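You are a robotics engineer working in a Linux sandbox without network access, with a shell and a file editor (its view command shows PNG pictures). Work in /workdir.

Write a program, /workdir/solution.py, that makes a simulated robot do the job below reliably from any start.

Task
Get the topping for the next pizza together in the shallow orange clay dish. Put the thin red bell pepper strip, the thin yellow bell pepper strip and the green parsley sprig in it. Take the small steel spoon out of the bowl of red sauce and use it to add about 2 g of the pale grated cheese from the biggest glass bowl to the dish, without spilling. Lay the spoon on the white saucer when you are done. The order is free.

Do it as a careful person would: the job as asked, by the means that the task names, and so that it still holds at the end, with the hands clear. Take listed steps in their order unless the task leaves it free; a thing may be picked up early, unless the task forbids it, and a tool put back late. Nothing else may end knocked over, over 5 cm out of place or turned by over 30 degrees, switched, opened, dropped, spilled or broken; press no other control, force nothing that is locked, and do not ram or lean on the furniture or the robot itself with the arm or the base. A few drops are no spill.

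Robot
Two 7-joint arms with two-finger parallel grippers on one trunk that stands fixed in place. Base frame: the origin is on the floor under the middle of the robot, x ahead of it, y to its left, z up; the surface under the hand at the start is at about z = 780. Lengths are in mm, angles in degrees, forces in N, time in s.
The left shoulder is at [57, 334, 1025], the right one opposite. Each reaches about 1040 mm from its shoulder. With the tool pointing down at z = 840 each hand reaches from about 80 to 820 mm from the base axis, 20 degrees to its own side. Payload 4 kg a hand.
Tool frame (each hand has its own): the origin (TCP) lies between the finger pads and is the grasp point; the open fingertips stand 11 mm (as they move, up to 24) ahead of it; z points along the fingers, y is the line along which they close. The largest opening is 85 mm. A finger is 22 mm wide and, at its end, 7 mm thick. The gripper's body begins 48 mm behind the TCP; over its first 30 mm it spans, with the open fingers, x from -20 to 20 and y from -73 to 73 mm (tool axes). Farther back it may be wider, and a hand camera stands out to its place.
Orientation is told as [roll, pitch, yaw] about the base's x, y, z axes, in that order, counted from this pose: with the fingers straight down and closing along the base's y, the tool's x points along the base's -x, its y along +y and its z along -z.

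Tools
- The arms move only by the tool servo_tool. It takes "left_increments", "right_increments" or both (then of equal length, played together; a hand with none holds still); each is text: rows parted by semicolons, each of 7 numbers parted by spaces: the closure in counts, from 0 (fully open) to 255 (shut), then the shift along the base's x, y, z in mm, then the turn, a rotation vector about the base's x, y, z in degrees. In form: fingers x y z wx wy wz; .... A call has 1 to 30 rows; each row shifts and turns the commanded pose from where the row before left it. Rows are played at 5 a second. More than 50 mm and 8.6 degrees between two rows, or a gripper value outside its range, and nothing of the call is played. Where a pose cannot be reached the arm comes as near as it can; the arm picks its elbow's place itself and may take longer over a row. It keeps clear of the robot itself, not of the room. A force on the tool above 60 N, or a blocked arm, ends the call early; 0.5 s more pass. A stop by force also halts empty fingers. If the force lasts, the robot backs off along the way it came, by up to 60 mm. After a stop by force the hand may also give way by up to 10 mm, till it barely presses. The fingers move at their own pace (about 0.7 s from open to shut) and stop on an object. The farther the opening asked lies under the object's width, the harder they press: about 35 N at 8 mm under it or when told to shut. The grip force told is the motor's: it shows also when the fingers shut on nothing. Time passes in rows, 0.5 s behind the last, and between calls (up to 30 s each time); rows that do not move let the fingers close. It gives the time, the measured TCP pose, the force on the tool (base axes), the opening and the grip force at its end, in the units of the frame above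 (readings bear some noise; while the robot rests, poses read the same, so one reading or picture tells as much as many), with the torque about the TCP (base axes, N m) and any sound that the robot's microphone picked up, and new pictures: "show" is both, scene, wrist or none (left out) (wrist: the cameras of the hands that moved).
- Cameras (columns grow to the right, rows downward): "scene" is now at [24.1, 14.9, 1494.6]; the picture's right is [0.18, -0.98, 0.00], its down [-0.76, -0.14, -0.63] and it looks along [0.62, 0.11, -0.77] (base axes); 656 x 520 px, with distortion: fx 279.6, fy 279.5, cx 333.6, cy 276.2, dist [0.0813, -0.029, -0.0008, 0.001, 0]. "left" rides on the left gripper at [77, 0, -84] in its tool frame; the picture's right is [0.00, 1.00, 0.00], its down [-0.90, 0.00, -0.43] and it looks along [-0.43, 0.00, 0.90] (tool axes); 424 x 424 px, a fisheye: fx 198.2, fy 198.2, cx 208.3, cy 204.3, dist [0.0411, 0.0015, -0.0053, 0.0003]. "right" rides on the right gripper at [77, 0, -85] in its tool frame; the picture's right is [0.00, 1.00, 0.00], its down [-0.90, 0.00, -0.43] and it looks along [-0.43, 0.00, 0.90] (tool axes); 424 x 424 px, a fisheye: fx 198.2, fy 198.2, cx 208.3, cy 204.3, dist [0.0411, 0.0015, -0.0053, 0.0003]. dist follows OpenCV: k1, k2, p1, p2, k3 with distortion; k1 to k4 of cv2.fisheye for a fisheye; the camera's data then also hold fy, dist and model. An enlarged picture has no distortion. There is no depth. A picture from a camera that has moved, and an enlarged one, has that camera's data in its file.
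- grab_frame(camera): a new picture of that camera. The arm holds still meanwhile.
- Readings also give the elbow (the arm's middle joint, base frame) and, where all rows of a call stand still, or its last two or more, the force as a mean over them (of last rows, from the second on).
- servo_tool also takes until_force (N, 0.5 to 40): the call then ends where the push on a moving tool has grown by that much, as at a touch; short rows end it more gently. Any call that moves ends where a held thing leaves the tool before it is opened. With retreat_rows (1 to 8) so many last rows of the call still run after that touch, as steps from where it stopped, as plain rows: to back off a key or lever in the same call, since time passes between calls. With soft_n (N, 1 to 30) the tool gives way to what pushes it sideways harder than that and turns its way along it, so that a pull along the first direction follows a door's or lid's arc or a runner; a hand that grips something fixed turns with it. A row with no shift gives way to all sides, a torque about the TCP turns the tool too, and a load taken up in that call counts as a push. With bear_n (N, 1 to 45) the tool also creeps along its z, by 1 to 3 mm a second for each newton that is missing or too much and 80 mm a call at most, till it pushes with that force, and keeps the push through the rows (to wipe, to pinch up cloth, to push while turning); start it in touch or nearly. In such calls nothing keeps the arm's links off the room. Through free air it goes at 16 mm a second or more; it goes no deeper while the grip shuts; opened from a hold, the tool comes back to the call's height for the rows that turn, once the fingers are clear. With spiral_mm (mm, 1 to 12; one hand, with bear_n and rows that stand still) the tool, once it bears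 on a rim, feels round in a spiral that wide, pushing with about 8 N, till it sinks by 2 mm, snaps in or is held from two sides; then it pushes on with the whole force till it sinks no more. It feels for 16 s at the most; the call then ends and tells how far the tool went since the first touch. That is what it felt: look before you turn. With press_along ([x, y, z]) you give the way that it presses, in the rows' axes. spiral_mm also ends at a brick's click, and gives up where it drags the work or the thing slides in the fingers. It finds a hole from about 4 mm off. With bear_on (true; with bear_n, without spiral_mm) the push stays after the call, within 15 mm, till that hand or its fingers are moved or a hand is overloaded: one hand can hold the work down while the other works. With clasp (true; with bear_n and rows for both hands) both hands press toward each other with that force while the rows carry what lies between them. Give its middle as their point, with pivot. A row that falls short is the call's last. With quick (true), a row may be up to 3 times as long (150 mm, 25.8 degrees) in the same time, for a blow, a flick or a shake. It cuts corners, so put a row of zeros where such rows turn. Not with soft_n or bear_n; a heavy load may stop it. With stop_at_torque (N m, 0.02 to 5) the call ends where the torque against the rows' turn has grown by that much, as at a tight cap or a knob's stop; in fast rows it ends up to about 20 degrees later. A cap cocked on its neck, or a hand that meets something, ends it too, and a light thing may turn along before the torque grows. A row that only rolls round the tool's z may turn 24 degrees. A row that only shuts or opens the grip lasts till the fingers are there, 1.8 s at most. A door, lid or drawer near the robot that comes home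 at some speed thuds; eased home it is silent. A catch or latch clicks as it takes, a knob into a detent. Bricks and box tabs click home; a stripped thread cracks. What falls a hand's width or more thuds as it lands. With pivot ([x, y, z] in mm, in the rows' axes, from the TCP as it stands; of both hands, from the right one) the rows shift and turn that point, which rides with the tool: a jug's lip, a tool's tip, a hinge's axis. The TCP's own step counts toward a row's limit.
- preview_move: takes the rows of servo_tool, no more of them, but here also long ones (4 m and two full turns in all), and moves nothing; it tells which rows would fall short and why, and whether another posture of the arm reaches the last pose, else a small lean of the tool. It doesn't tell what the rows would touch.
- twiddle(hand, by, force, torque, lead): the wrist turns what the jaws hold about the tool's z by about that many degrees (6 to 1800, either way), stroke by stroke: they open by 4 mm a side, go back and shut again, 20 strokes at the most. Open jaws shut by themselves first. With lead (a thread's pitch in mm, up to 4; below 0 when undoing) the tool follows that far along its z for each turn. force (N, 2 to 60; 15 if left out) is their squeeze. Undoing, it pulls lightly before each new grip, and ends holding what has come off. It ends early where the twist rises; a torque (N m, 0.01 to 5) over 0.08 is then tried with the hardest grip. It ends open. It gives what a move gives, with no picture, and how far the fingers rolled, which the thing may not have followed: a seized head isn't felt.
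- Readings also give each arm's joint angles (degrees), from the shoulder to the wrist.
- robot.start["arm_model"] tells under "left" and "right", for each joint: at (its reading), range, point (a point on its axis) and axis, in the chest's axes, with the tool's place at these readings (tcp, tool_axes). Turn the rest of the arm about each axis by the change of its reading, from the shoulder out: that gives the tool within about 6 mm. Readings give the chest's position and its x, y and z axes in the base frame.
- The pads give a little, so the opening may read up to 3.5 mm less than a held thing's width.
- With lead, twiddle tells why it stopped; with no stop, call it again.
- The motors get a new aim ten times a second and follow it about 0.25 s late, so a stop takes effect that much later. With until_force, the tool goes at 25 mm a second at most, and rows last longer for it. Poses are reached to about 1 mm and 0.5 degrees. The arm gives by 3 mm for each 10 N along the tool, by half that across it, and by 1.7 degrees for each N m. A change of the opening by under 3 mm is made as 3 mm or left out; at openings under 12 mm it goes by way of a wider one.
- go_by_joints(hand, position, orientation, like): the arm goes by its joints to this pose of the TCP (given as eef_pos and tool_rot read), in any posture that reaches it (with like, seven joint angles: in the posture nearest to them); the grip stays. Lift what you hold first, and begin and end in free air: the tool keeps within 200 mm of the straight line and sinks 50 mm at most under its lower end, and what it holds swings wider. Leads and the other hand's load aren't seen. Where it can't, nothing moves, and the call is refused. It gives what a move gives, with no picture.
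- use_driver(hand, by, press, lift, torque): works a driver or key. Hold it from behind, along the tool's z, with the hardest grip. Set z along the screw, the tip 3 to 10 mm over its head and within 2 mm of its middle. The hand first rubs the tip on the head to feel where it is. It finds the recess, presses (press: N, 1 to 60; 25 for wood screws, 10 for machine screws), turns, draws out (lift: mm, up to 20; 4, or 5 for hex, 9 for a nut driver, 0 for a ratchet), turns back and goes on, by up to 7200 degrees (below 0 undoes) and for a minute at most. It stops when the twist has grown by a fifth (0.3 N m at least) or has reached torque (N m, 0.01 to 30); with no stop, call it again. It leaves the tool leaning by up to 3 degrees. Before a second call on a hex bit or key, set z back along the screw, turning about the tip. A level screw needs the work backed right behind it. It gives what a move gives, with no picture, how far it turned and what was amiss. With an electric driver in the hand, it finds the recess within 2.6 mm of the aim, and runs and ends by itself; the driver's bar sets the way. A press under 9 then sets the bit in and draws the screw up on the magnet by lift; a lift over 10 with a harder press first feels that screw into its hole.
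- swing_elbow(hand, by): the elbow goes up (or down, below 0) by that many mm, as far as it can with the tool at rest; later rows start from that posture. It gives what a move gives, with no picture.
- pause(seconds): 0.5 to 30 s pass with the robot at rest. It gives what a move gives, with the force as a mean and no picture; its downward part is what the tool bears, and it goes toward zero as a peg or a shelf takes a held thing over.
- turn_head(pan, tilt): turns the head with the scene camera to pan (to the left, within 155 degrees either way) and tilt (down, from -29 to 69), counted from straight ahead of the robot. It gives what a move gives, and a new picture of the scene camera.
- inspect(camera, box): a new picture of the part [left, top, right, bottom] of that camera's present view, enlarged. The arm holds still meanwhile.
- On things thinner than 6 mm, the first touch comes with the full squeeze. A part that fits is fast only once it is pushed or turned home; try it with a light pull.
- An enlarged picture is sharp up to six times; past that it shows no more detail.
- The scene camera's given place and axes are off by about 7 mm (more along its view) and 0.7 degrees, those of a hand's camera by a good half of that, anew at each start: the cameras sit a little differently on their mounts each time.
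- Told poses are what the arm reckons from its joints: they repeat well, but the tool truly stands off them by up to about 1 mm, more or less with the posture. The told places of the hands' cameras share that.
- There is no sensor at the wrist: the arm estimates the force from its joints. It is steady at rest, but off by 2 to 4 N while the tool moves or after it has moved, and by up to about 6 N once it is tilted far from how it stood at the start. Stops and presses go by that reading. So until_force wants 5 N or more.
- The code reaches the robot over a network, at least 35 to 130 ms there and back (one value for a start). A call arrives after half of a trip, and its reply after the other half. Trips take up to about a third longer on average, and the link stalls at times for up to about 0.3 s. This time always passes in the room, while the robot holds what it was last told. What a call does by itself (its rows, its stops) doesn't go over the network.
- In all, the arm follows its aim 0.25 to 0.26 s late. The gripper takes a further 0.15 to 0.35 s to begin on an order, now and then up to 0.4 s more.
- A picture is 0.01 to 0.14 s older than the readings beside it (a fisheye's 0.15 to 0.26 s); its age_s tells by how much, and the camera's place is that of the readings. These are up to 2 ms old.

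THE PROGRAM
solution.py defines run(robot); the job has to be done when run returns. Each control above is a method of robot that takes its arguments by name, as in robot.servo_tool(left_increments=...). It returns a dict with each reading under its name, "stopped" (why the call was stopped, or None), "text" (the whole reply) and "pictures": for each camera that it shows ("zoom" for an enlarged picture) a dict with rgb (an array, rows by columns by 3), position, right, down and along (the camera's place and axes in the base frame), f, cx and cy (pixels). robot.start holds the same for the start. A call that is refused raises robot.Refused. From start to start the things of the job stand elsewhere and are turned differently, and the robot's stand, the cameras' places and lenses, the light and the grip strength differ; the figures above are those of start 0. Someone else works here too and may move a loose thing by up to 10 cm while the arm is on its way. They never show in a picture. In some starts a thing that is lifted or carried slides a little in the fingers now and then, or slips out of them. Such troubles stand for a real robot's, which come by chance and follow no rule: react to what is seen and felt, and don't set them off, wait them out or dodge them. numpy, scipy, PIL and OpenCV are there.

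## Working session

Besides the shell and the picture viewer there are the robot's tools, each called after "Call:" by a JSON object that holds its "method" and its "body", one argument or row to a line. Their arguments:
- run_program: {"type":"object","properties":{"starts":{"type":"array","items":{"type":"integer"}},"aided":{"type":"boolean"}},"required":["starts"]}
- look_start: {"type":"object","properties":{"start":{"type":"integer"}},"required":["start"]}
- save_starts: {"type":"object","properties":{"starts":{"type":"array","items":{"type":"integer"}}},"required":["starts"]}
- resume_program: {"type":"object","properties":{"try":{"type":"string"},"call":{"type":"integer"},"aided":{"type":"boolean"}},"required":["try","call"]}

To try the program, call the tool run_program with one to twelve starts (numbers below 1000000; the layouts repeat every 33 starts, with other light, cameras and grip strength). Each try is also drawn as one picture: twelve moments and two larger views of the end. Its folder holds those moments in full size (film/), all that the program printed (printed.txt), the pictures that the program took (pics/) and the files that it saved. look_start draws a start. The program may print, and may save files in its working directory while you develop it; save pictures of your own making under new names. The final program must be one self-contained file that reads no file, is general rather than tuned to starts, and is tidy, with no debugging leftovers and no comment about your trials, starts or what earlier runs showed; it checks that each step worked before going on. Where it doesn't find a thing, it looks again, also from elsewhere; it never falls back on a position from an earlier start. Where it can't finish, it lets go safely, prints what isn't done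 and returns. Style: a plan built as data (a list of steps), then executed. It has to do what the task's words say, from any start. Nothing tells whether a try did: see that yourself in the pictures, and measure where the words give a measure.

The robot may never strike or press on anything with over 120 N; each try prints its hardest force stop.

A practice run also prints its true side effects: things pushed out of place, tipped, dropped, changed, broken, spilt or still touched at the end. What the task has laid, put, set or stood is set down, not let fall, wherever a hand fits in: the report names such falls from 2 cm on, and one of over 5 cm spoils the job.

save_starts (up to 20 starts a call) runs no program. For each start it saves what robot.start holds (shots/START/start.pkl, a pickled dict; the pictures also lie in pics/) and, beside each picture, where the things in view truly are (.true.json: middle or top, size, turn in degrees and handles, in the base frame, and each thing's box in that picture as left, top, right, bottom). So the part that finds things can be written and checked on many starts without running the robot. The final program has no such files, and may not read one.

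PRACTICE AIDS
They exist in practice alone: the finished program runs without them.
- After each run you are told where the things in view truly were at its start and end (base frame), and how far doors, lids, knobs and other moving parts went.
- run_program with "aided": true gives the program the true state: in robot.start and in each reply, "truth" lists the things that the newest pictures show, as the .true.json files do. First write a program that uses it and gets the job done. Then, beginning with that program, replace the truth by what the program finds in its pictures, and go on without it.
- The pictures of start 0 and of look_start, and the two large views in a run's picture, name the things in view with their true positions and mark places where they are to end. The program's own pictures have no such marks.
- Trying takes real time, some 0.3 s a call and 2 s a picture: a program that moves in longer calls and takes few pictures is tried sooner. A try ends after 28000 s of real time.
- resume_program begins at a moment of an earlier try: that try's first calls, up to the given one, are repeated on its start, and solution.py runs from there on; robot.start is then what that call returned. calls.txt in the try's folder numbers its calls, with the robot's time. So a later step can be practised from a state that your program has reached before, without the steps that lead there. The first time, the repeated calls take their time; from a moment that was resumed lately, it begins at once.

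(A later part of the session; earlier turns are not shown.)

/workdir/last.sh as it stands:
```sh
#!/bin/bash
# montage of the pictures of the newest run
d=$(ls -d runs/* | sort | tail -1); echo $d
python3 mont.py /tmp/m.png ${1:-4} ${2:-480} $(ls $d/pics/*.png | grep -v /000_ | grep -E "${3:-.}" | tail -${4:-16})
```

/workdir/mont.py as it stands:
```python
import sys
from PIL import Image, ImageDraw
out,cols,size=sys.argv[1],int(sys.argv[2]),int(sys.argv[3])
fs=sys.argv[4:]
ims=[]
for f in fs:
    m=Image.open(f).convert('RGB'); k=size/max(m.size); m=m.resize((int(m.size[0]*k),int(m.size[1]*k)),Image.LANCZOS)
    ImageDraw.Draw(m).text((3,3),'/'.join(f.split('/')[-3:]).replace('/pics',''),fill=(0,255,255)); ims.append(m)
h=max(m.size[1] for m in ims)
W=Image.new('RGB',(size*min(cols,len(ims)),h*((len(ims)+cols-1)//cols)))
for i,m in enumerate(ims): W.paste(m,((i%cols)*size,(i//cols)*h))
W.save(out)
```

Call:
{"method": "run_program", "body": {
  "starts": [0],
  "aided": true
}}

```text
start 0: the program ran to its end; ended at 77 s after 55 calls; force stops 0; side effects: none; picture: runs/015_start0/film.png
truly, at the start (base frame, mm): bell pepper strip middle [384.0, 206.0, 782.0], turned -28.0 degrees; clay dish middle [590.0, -140.0, 793.0], turned -90.0 degrees; bell pepper strip middle [486.0, -59.0, 782.0], turned 100.0 degrees; parsley sprig middle [398.0, -5.0, 784.0], turned -61.0 degrees; small spoon middle [518.0, -324.0, 806.0], turned 126.0 degrees; grated cheese bowl middle [511.0, 73.0, 807.0], turned -55.0 degrees; saucer top [506.0, 334.0, 784.0], turned 150.0 degrees; pizza sauce bowl middle [530.0, -340.0, 799.0], turned 90.0 degrees; diced tomato bowl middle [721.0, -228.0, 799.0], turned -90.0 degrees; sweetcorn bowl middle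 [705.0, -306.0, 799.0], turned -90.0 degrees; saucer middle [506.0, 334.0, 788.0], turned 150.0 degrees; olive bowl middle [828.0, -255.0, 803.0], turned -90.0 degrees; pizza seasoning bowl middle [830.0, -85.0, 795.0], turned -90.0 degrees; chilli flake bowl middle [773.0, 18.0, 795.0], turned -90.0 degrees; bread slice middle [776.0, -476.0, 813.0]
truly, at the end (base frame, mm): bell pepper strip middle [575.0, -110.0, 787.0], turned -28.0 degrees; clay dish middle [590.0, -140.0, 793.0], turned -90.0 degrees; bell pepper strip middle [570.0, -164.0, 787.0], turned 100.0 degrees; parsley sprig middle [616.0, -140.0, 788.0], turned -47.0 degrees; small spoon middle [518.0, -324.0, 806.0], turned 126.0 degrees; grated cheese bowl middle [511.0, 73.0, 807.0], turned -55.0 degrees; diced tomato bowl middle [721.0, -228.0, 799.0], turned -90.0 degrees; pizza sauce bowl middle [530.0, -340.0, 799.0], turned 90.0 degrees; sweetcorn bowl middle [705.0, -306.0, 799.0], turned -90.0 degrees; chilli flake bowl middle [773.0, 18.0, 795.0], turned -90.0 degrees; pizza seasoning bowl middle [830.0, -85.0, 795.0], turned -90.0 degrees; oregano bowl middle [835.0, -23.0, 795.0], turned -90.0 degrees; olive bowl middle [828.0, -255.0, 803.0], turned -90.0 degrees; bread slice middle [776.0, -476.0, 813.0]; serving board middle [814.0, -444.0, 788.0], turned -61.0 degrees; bread slice middle [794.0, -458.0, 800.0]
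2, 52.9, -42.0, 66.7, 34.2, 72.0, 109.8] None
[('bell pepper strip', [384.0, 206.0, 782.0]), ('bell pepper strip', [570.0, -164.0, 787.0]), ('parsley sprig', [616.0, -140.0, 788.0])]
hover t 55.3 [384.3, 205.8, 835.6] [-0.2, 0.1, -27.9] F [-1.1, 0.3, 1.7] w 17.6 gf 0.1 J [-24.7, 47.3, -70.8, 120.6, 56.2, 56.3, 130.2] None
 t 56.5 [384.7, 205.0, 810.9] [0.1, 0.5, -28.3] F [0.1, -0.3, 2.5] w 17.6 gf 0.1 J [-22.0, 49.6, -67.0, 121.5, 60.0, 54.1, 127.6] None
STOPPED stopped in row 9 (left hand): the force on the tool changed by as much as was asked; the commanded pose now lies on the row's line, as far along as the tool got
touch t 58.9 [384.3, 205.6, 804.2] [0.0, 0.1, -28.1] F [0.3, 0.0, 2.5] w 17.6 gf 0.0 J [-21.7, 49.9, -65.9, 122.3, 61.5, 52.7, 126.3] stopped in row 9 (left hand): the force on the tool changed by as much as was asked; the commanded pose now lies on the row's line, as far along as the tool got
back t 59.6 [384.5, 206.1, 806.2] [0.1, 0.1, -28.1] F [-0.4, 0.7, 0.8] w 17.6 gf 0.0 J [-21.9, 49.7, -66.2, 122.2, 61.2, 52.9, 126.5] None
grip t 61.0 [384.5, 206.1, 806.2] [0.1, 0.1, -28.1] F [-0.5, 0.7, 0.9] w 5.2 gf 31.6 J [-21.9, 49.7, -66.2, 122.2, 61.2, 52.9, 126.5] None
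grip t 62.2 [384.5, 206.0, 806.2] [0.1, 0.1, -28.1] F [-0.4, 0.7, 0.8] w 5.2 gf 32.6 J [-21.9, 49.7, -66.2, 122.2, 61.2, 52.9, 126.5] None
lift t 63.7 [383.6, 206.2, 845.4] [0.0, -0.3, -27.7] F [0.8, 0.4, -1.4] w 5.2 gf 32.7 J [-25.5, 45.9, -71.8, 120.5, 54.8, 56.6, 130.9] None
over t 69.6 [575.0, -110.3, 845.3] [0.0, 0.0, -28.1] F [-0.7, 1.5, 0.0] w 5.2 gf 32.2 J [26.4, 70.5, -57.6, 39.6, 52.9, 86.2, 149.0] None
STOPPED stopped in row 10 (left hand): the force on the tool changed by as much as was asked; the commanded pose now lies on the row's line, as far along as the tool got
touch t 73.4 [575.4, -110.0, 811.2] [0.0, 0.0, -27.6] F [-0.4, 1.1, 1.8] w 5.2 gf 32.4 J [25.6, 73.0, -58.2, 42.0, 54.9, 83.1, 147.0] stopped in row 10 (left hand): the force on the tool changed by as much as was asked; the commanded pose now lies on the row's line, as far along as the tool got
back t 74.2 [575.5, -110.1, 813.4] [0.0, -0.1, -27.6] F [-0.9, 1.8, -0.6] w 5.2 gf 32.4 J [25.6, 72.8, -58.2, 42.0, 54.8, 83.2, 147.1] None
up t 77.0 [574.4, -110.8, 879.8] [-0.1, 0.0, -28.1] F [-1.0, 0.8, -0.4] w 18.0 gf 0.0 J [27.5, 68.7, -58.4, 36.2, 52.5, 90.3, 150.4] None
[('bell pepper strip', [575.0, -110.0, 787.0]), ('bell pepper strip', [570.0, -164.0, 787.0]), ('parsley sprig', [616.0, -140.0, 788.0])]
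```

```bash
cd /workdir; ./last.sh 5 390 . 20; cut -c1-130 $(ls -d runs/* | tail -1)/printed.txt | head -32
```

```text
runs/015_start0
hover t 6.5 [486.7, -59.2, 835.0] [-0.1, -0.1, -80.0] F [-1.1, -0.7, -1.6] w 18.0 gf 0.1 J [13.8, 43.8, -31.0, 90.4, 26.5, 53.3, 4
 t 7.6 [485.5, -59.0, 811.9] [0.0, 0.0, -79.9] F [-0.2, 1.7, -0.1] w 18.0 gf 0.1 J [14.5, 45.7, -29.8, 91.7, 27.7, 50.1, 45.1] Non
STOPPED stopped in row 9 (right hand): the force on the tool changed by as much as was asked; the commanded pose now lies on the r
touch t 10.0 [485.9, -59.8, 804.6] [0.0, 0.0, -80.0] F [-0.7, 0.0, 0.1] w 18.0 gf 0.0 J [14.7, 46.4, -29.4, 92.0, 28.1, 49.2, 44.9
back t 10.8 [486.0, -59.6, 806.6] [0.0, 0.0, -80.0] F [-1.0, 0.2, -1.3] w 18.0 gf 0.0 J [14.6, 46.2, -29.5, 92.0, 27.9, 49.4, 44.9
grip t 12.0 [486.1, -59.5, 806.5] [0.0, 0.0, -80.0] F [-0.7, 0.2, -0.8] w 6.0 gf 5.9 J [14.6, 46.2, -29.5, 92.0, 28.0, 49.4, 44.9]
grip t 13.2 [486.0, -59.5, 806.5] [0.0, 0.0, -80.0] F [-0.6, 0.1, -1.1] w 6.0 gf 6.3 J [14.6, 46.2, -29.5, 92.0, 28.0, 49.4, 44.9]
lift t 14.7 [486.0, -59.3, 845.0] [0.0, 0.0, -80.0] F [-2.0, -0.4, -0.7] w 6.0 gf 6.2 J [13.6, 42.9, -31.3, 90.1, 25.8, 54.4, 46.6
over t 16.8 [570.5, -165.2, 844.4] [-0.1, 0.0, -80.0] F [-1.6, -0.8, -0.6] w 6.0 gf 6.4 J [0.3, 46.4, -31.4, 82.8, 26.3, 58.2, 62.
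STOPPED stopped in row 8 (right hand): the force on the tool changed by as much as was asked; the commanded pose now lies on the r
touch t 20.3 [569.9, -164.4, 811.5] [0.0, -0.1, -80.0] F [-0.6, -1.0, 0.5] w 5.6 gf 5.4 J [1.1, 48.9, -29.9, 84.6, 27.7, 54.0, 61.
back t 21.1 [570.1, -164.6, 813.6] [0.0, 0.0, -80.0] F [0.2, 0.0, -0.6] w 5.6 gf 5.6 J [1.1, 48.7, -30.0, 84.5, 27.7, 54.2, 61.0] 
up t 23.9 [569.4, -165.1, 880.3] [-0.1, -0.1, -79.9] F [0.1, -0.7, -0.7] w 18.0 gf 0.0 J [0.0, 43.6, -32.3, 80.7, 24.5, 62.8, 63.6
[('bell pepper strip', [384.0, 206.0, 782.0]), ('bell pepper strip', [570.0, -164.0, 787.0]), ('parsley sprig', [398.0, -5.0, 784.
hover t 27.2 [397.9, -4.9, 834.5] [-0.1, -0.1, -29.8] F [0.0, 0.2, -1.2] w 32.0 gf 0.1 J [17.9, 43.7, -42.0, 97.9, 35.7, 52.7, 75.
 t 28.4 [398.5, -5.3, 811.8] [0.3, 0.3, -29.8] F [-0.5, -0.8, -0.1] w 32.0 gf 0.1 J [18.3, 45.6, -40.5, 99.3, 37.4, 49.3, 74.6] No
STOPPED stopped in row 10 (right hand): the force on the tool changed by as much as was asked; the commanded pose now lies on the 
touch t 31.0 [397.8, -5.6, 803.7] [0.0, 0.0, -30.2] F [-0.9, -0.2, -0.2] w 32.0 gf 0.1 J [19.1, 46.2, -39.6, 99.6, 38.0, 48.4, 73.
back t 31.8 [398.1, -5.7, 805.9] [0.1, 0.0, -30.2] F [-1.1, -0.7, -1.6] w 32.0 gf 0.0 J [19.0, 46.0, -39.8, 99.5, 37.8, 48.6, 73.6
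grip t 33.6 [398.2, -5.6, 806.1] [0.1, 0.0, -30.2] F [-1.1, -1.0, 0.9] w 17.6 gf 13.5 J [18.9, 46.0, -39.8, 99.5, 37.8, 48.6, 73.7
grip t 34.8 [398.2, -5.6, 806.1] [0.1, 0.0, -30.2] F [-1.3, -1.2, 1.0] w 17.6 gf 13.8 J [18.9, 46.0, -39.8, 99.5, 37.8, 48.6, 73.7
lift t 36.3 [397.8, -4.6, 844.9] [0.1, 0.0, -30.3] F [-0.8, -0.3, -0.7] w 17.6 gf 13.5 J [17.4, 42.6, -42.6, 97.5, 34.6, 53.7, 76.
over t 39.8 [620.4, -141.6, 843.6] [-0.3, 0.0, -29.8] F [0.1, 0.9, -0.4] w 17.6 gf 13.4 J [-0.1, 55.5, -41.3, 68.7, 36.0, 68.5, 10
STOPPED stopped in row 10 (right hand): the force on the tool changed by as much as was asked; the commanded pose now lies on the 
touch t 43.6 [620.5, -139.2, 811.1] [0.1, -0.1, -30.1] F [-0.3, 0.3, 0.3] w 17.6 gf 13.3 J [0.2, 57.7, -40.0, 70.7, 37.2, 64.2, 10
back t 44.4 [620.5, -139.2, 813.1] [0.1, -0.2, -30.1] F [-0.1, 0.6, -0.7] w 17.6 gf 12.8 J [0.2, 57.5, -40.1, 70.6, 37.1, 64.4, 10
up t 47.3 [620.4, -140.0, 879.5] [0.1, -0.1, -30.1] F [-0.3, -0.4, -1.9] w 32.4 gf 0.1 J [-0.2, 52.9, -42.0, 66.7, 34.2, 72.0, 109
[('bell pepper strip', [384.0, 206.0, 782.0]), ('bell pepper strip', [570.0, -164.0, 787.0]), ('parsley sprig', [616.0, -140.0, 78
hover t 55.3 [384.3, 205.8, 835.6] [-0.2, 0.1, -27.9] F [-1.1, 0.3, 1.7] w 17.6 gf 0.1 J [-24.7, 47.3, -70.8, 120.6, 56.2, 56.3, 1
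 t 56.5 [384.7, 205.0, 810.9] [0.1, 0.5, -28.3] F [0.1, -0.3, 2.5] w 17.6 gf 0.1 J [-22.0, 49.6, -67.0, 121.5, 60.0, 54.1, 127.6] 
STOPPED stopped in row 9 (left hand): the force on the tool changed by as much as was asked; the commanded pose now lies on the ro
touch t 58.9 [384.3, 205.6, 804.2] [0.0, 0.1, -28.1] F [0.3, 0.0, 2.5] w 17.6 gf 0.0 J [-21.7, 49.9, -65.9, 122.3, 61.5, 52.7, 126
```

View /tmp/m.png

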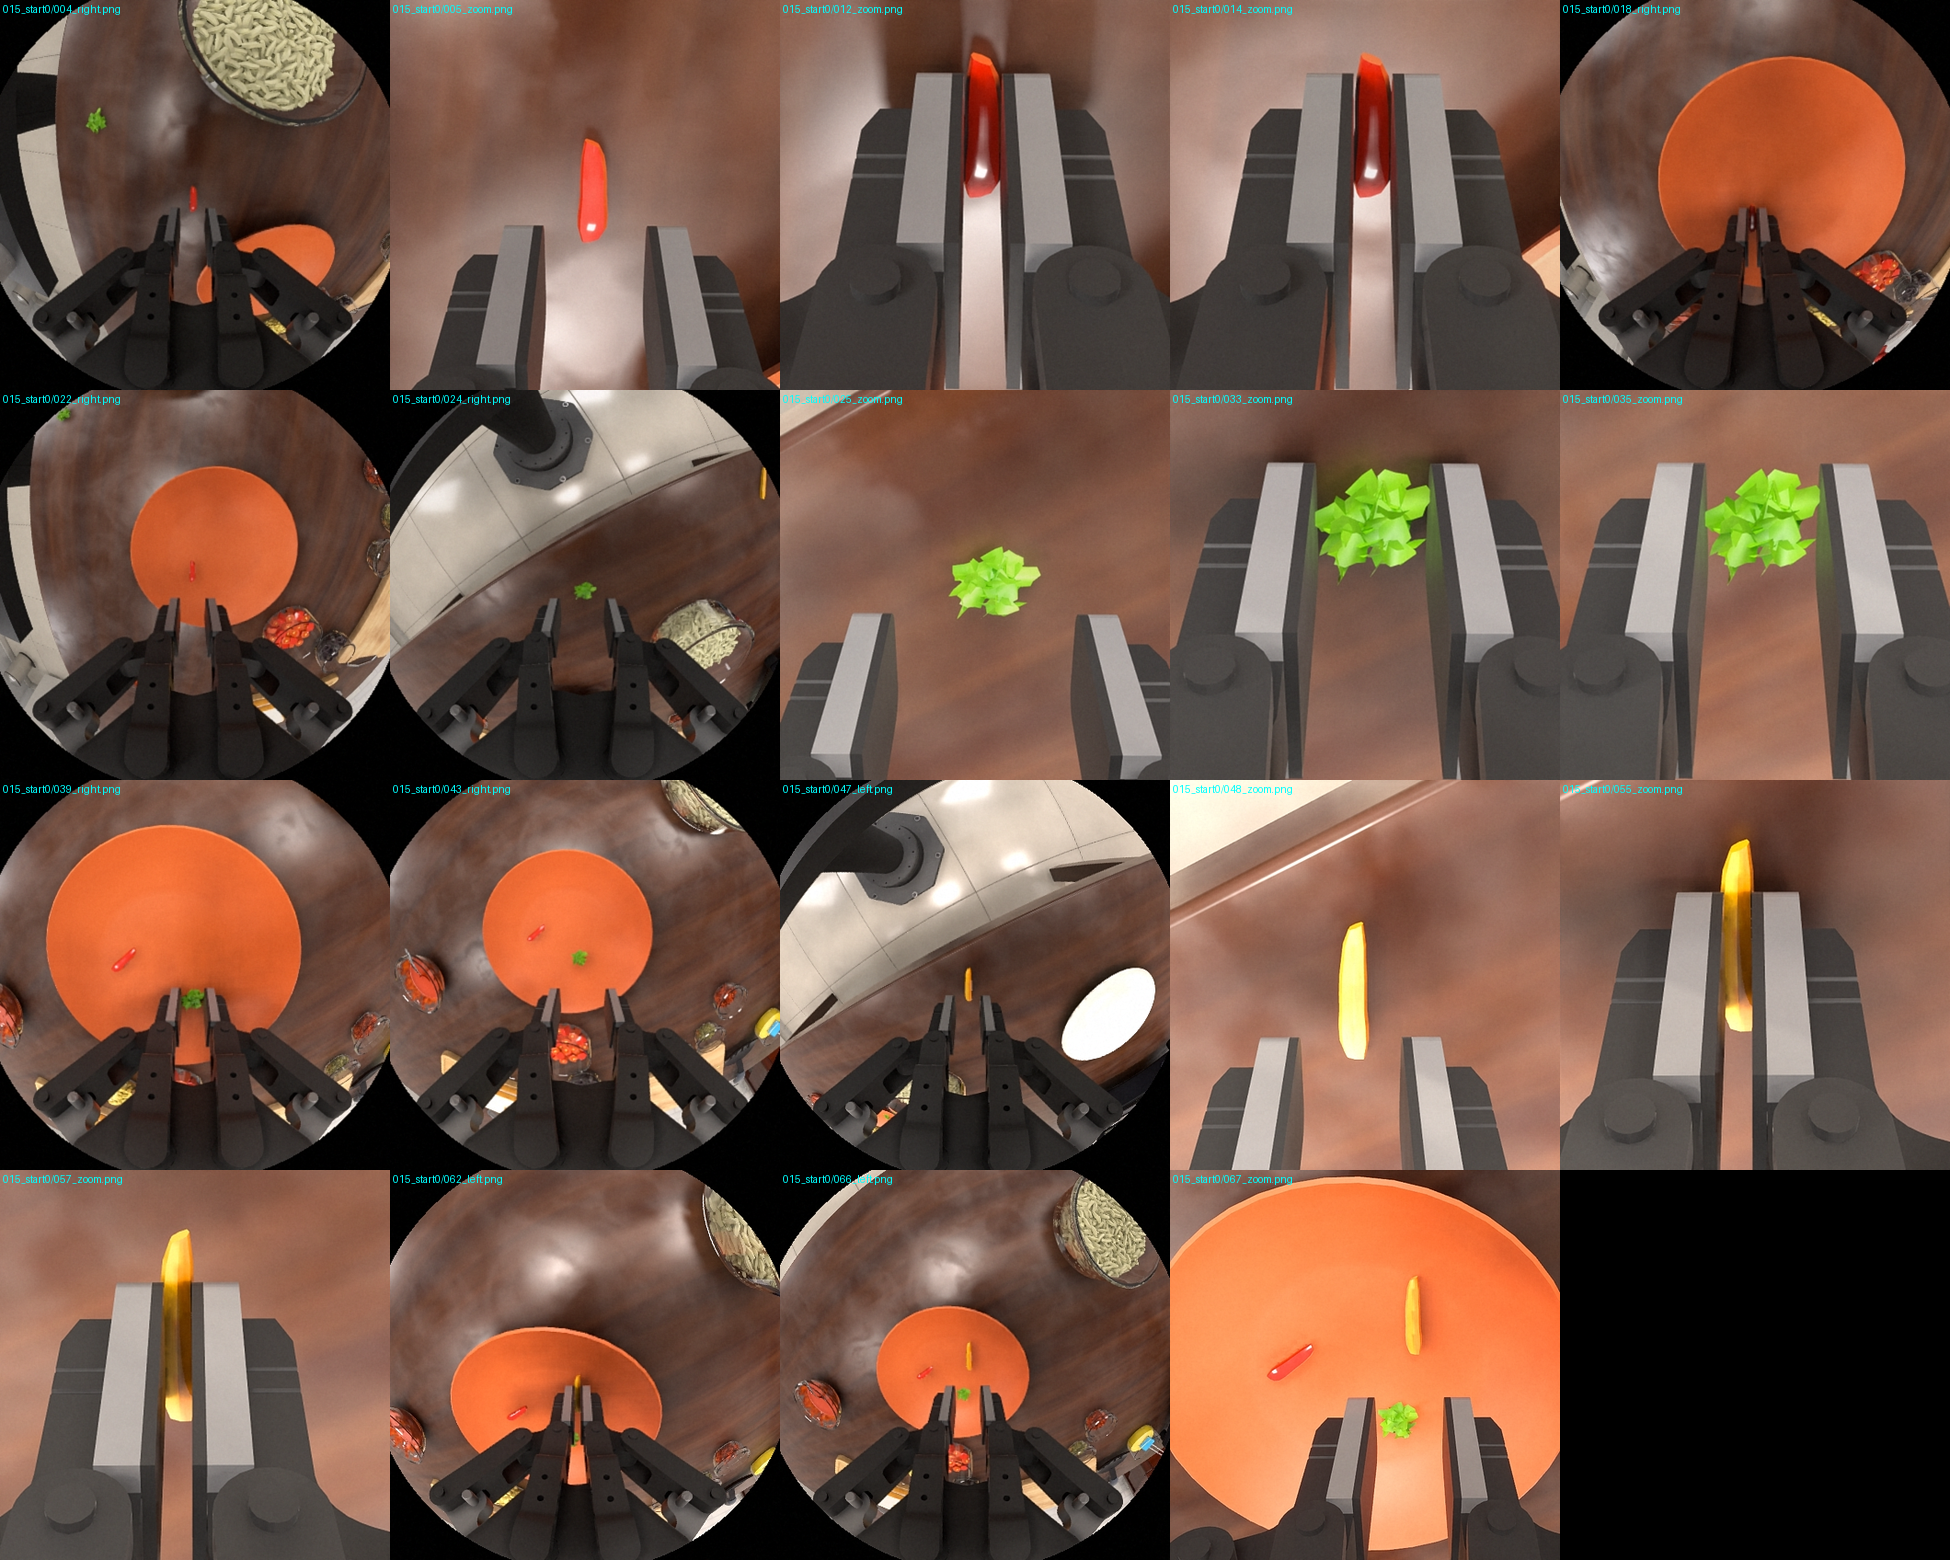

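```bash
cd /workdir; cat dev/base.py; echo ------; cat dev/e12.py; echo -----; ls runs dev
```

```text
import math, json, pickle
import numpy as np, cv2
from scipy.spatial.transform import Rotation as Rot
R0=np.diag([-1.,1.,-1.])
def Rz(a): return Rot.from_euler('z',a,degrees=True).as_matrix()
def Ry(a): return Rot.from_euler('y',a,degrees=True).as_matrix()
def Rx(a): return Rot.from_euler('x',a,degrees=True).as_matrix()
class B:
    def __init__(s,robot):
        s.r=robot; s.last=robot.start; s.g={'left':0,'right':0}; s.n=0
    def pose(s,h):
        return np.array(s.last[h+'_eef_pos'],float), Rot.from_euler('xyz',s.last[h+'_tool_rot'],degrees=True).as_matrix()@R0
    def rows(s,h,rows,**k):
        for i in range(0,len(rows),30):
            t=';'.join('%d %.2f %.2f %.2f %.3f %.3f %.3f'%tuple(r) for r in rows[i:i+30])
            s.last=s.r.servo_tool(**{h+'_increments':t},**k)
            if s.last['stopped']: print('STOPPED',s.last['stopped']); break
        return s.last
    def go(s,h,p,R=None,step=35,turn=7,hold=0,**k):
        p0,Ra=s.pose(h)
        R=Ra if R is None else R
        d=np.array(p,float)-p0; w=Rot.from_matrix(R@Ra.T).as_rotvec(degrees=True)
        n=max(1,math.ceil(np.linalg.norm(d)/step),math.ceil(np.linalg.norm(w)/turn))
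        return s.rows(h,[[s.g[h],*(d/n),*(w/n)]]*n+[[s.g[h],0,0,0,0,0,0]]*hold,**k)
    def grip(s,h,c,n=1,**k):
        s.g[h]=c
        return s.rows(h,[[c,0,0,0,0,0,0]]*n,**k)
    def say(s,h,tag=''):
        L=s.last
        print(tag,'t',L['time_s'],L[h+'_eef_pos'],L[h+'_tool_rot'],'F',L[h+'_contact_force'],'w',L[h+'_grip_width'],'gf',L[h+'_grip_force'],'J',L[h+'_joint angles'],L['stopped'])
    def truth(s,name,L=None):
        return [t for t in (L or s.r.start)['truth'] if t['name']==name and 'centre' in t]
def project(c,P):
    d=np.atleast_2d(np.array(P,float))-c['position']
    x,y,z=d@c['right'],d@c['down'],d@c['along']
    m=c.get('model'); k=c.get('dist')
    if m=='fisheye':
        r=np.hypot(x,y)+1e-9; t=np.arctan2(r,z); td=t*(1+k[0]*t**2+k[1]*t**4+k[2]*t**6+k[3]*t**8)
        a,b=x/r*td,y/r*td
    else:
        a,b=x/z,y/z
        if k is not None:
            r2=a*a+b*b; f=1+k[0]*r2+k[1]*r2**2+k[4]*r2**3
            a,b=a*f+2*k[2]*a*b+k[3]*(r2+2*a*a),b*f+k[2]*(r2+2*b*b)+2*k[3]*a*b
    return np.stack([c['cx']+c['f']*a,c['cy']+c.get('fy',c['f'])*b],-1)
def zoom(b,cam,c,P,half):
    u,v=project(c,P)[0]
    return b.r.inspect(camera=cam,box=[int(u-half),int(v-half),int(u+half),int(v+half)])
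def lean(az,a):
    """tool x along azimuth az (horizontal), fingers leaning forward by a"""
    u=np.array([math.cos(math.radians(az)),math.sin(math.radians(az)),0]); up=np.array([0,0,1.])
    c,s=math.cos(math.radians(a)),math.sin(math.radians(a))
    z=-up*c+u*s; x=u*c+up*s
    return np.stack([x,np.cross(z,x),z],1)
def rpy(R): return list(Rot.from_matrix(R@R0.T).as_euler('xyz',degrees=True))
C_TOOL=np.array([31.5,0,72.7])
def spoon_pose(c,az,h,z,t):
    R=lean(az,54-t); u=lean(az,0)[:,0]
    return np.array([c[0],c[1],0])+u*h+[0,0,z]-R@C_TOOL,R
def path(b,h,poses,step=6,turn=3,**k):
    p0,Ra=b.pose(h); rows=[]
    for p,R in poses:
        d=np.array(p,float)-p0; w=Rot.from_matrix(R@Ra.T).as_rotvec(degrees=True)
        n=max(1,math.ceil(np.linalg.norm(d)/step),math.ceil(np.linalg.norm(w)/turn))
        rows+=[[b.g[h],*(d/n),*(w/n)]]*n; p0,Ra=p,R
    return b.rows(h,rows,**k)
def spoonzoom(b): return b.r.inspect(camera='left',box=[168,140,248,220])
------
def cnt(w): return int(round(255*(1-w/85)))
def run(robot):
    b=B(robot)
    b.go('left',[380,480,1050],R0)
    jobs=[('right',[486,-59],-80,18,4.0,[570,-165]),('right',[398,-5],-30,32,13,[620,-140]),('left',[384,206],-28,18,0,[575,-110])]
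    for h,P,yaw,wo,wc,Q in jobs:
        if h=='left': b.go('right',[420,-480,1000],R0)
        b.g[h]=cnt(wo); R=Rz(yaw)@R0
        b.go(h,[*P,900],R); r=b.go(h,[*P,835],R,show='wrist'); b.say(h,'hover')
        zoom(b,h,r['pictures'][h],[*P,783],50)
        b.go(h,[*P,812],R,step=12); b.say(h)
        b.go(h,[*P,798],R,step=1.5,until_force=6); b.say(h,'touch')
        b.rows(h,[[b.g[h],0,0,2.0,0,0,0]]); b.say(h,'back')
        r=b.grip(h,cnt(wc)); b.say(h,'grip'); 
        r=b.grip(h,cnt(wc),3); b.say(h,'grip'); robot.inspect(camera=h,box=[168,210,248,290])
        r=b.go(h,[*P,845],R,step=10); b.say(h,'lift'); robot.inspect(camera=h,box=[168,210,248,290])
        if h=='left': b.go(h,[400,-40,845],R,step=20)
        b.go(h,[*Q,845],R,step=20); b.say(h,'over')
        b.go(h,[*Q,818],R,step=10)
        r=b.go(h,[*Q,800],R,step=1.5,until_force=6,show='wrist'); b.say(h,'touch')
        b.rows(h,[[b.g[h],0,0,2.0,0,0,0]]); b.say(h,'back')
        b.grip(h,cnt(wo)); r=b.go(h,[*Q,880],R,step=15,show='wrist'); b.say(h,'up')
        print([(t['name'],t['centre']) for t in r['truth'] if 'strip' in t['name'] or 'parsley' in t['name']])
    zoom(b,h,r['pictures'][h],[590,-140,783],70)
-----
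dev:
base.py
e1.py
e10.py
e11.py
e12.py
e2.py
e3.py
e4.py
e5.py
e6.py
e7.py
e8.py
e9.py

runs:
002_start0
003_start0
004_start0
005_start0
006_start0
007_start0
008_start0
009_start0
010_start0
011_start0
012_start0
013_start0
014_start0
015_start0
```

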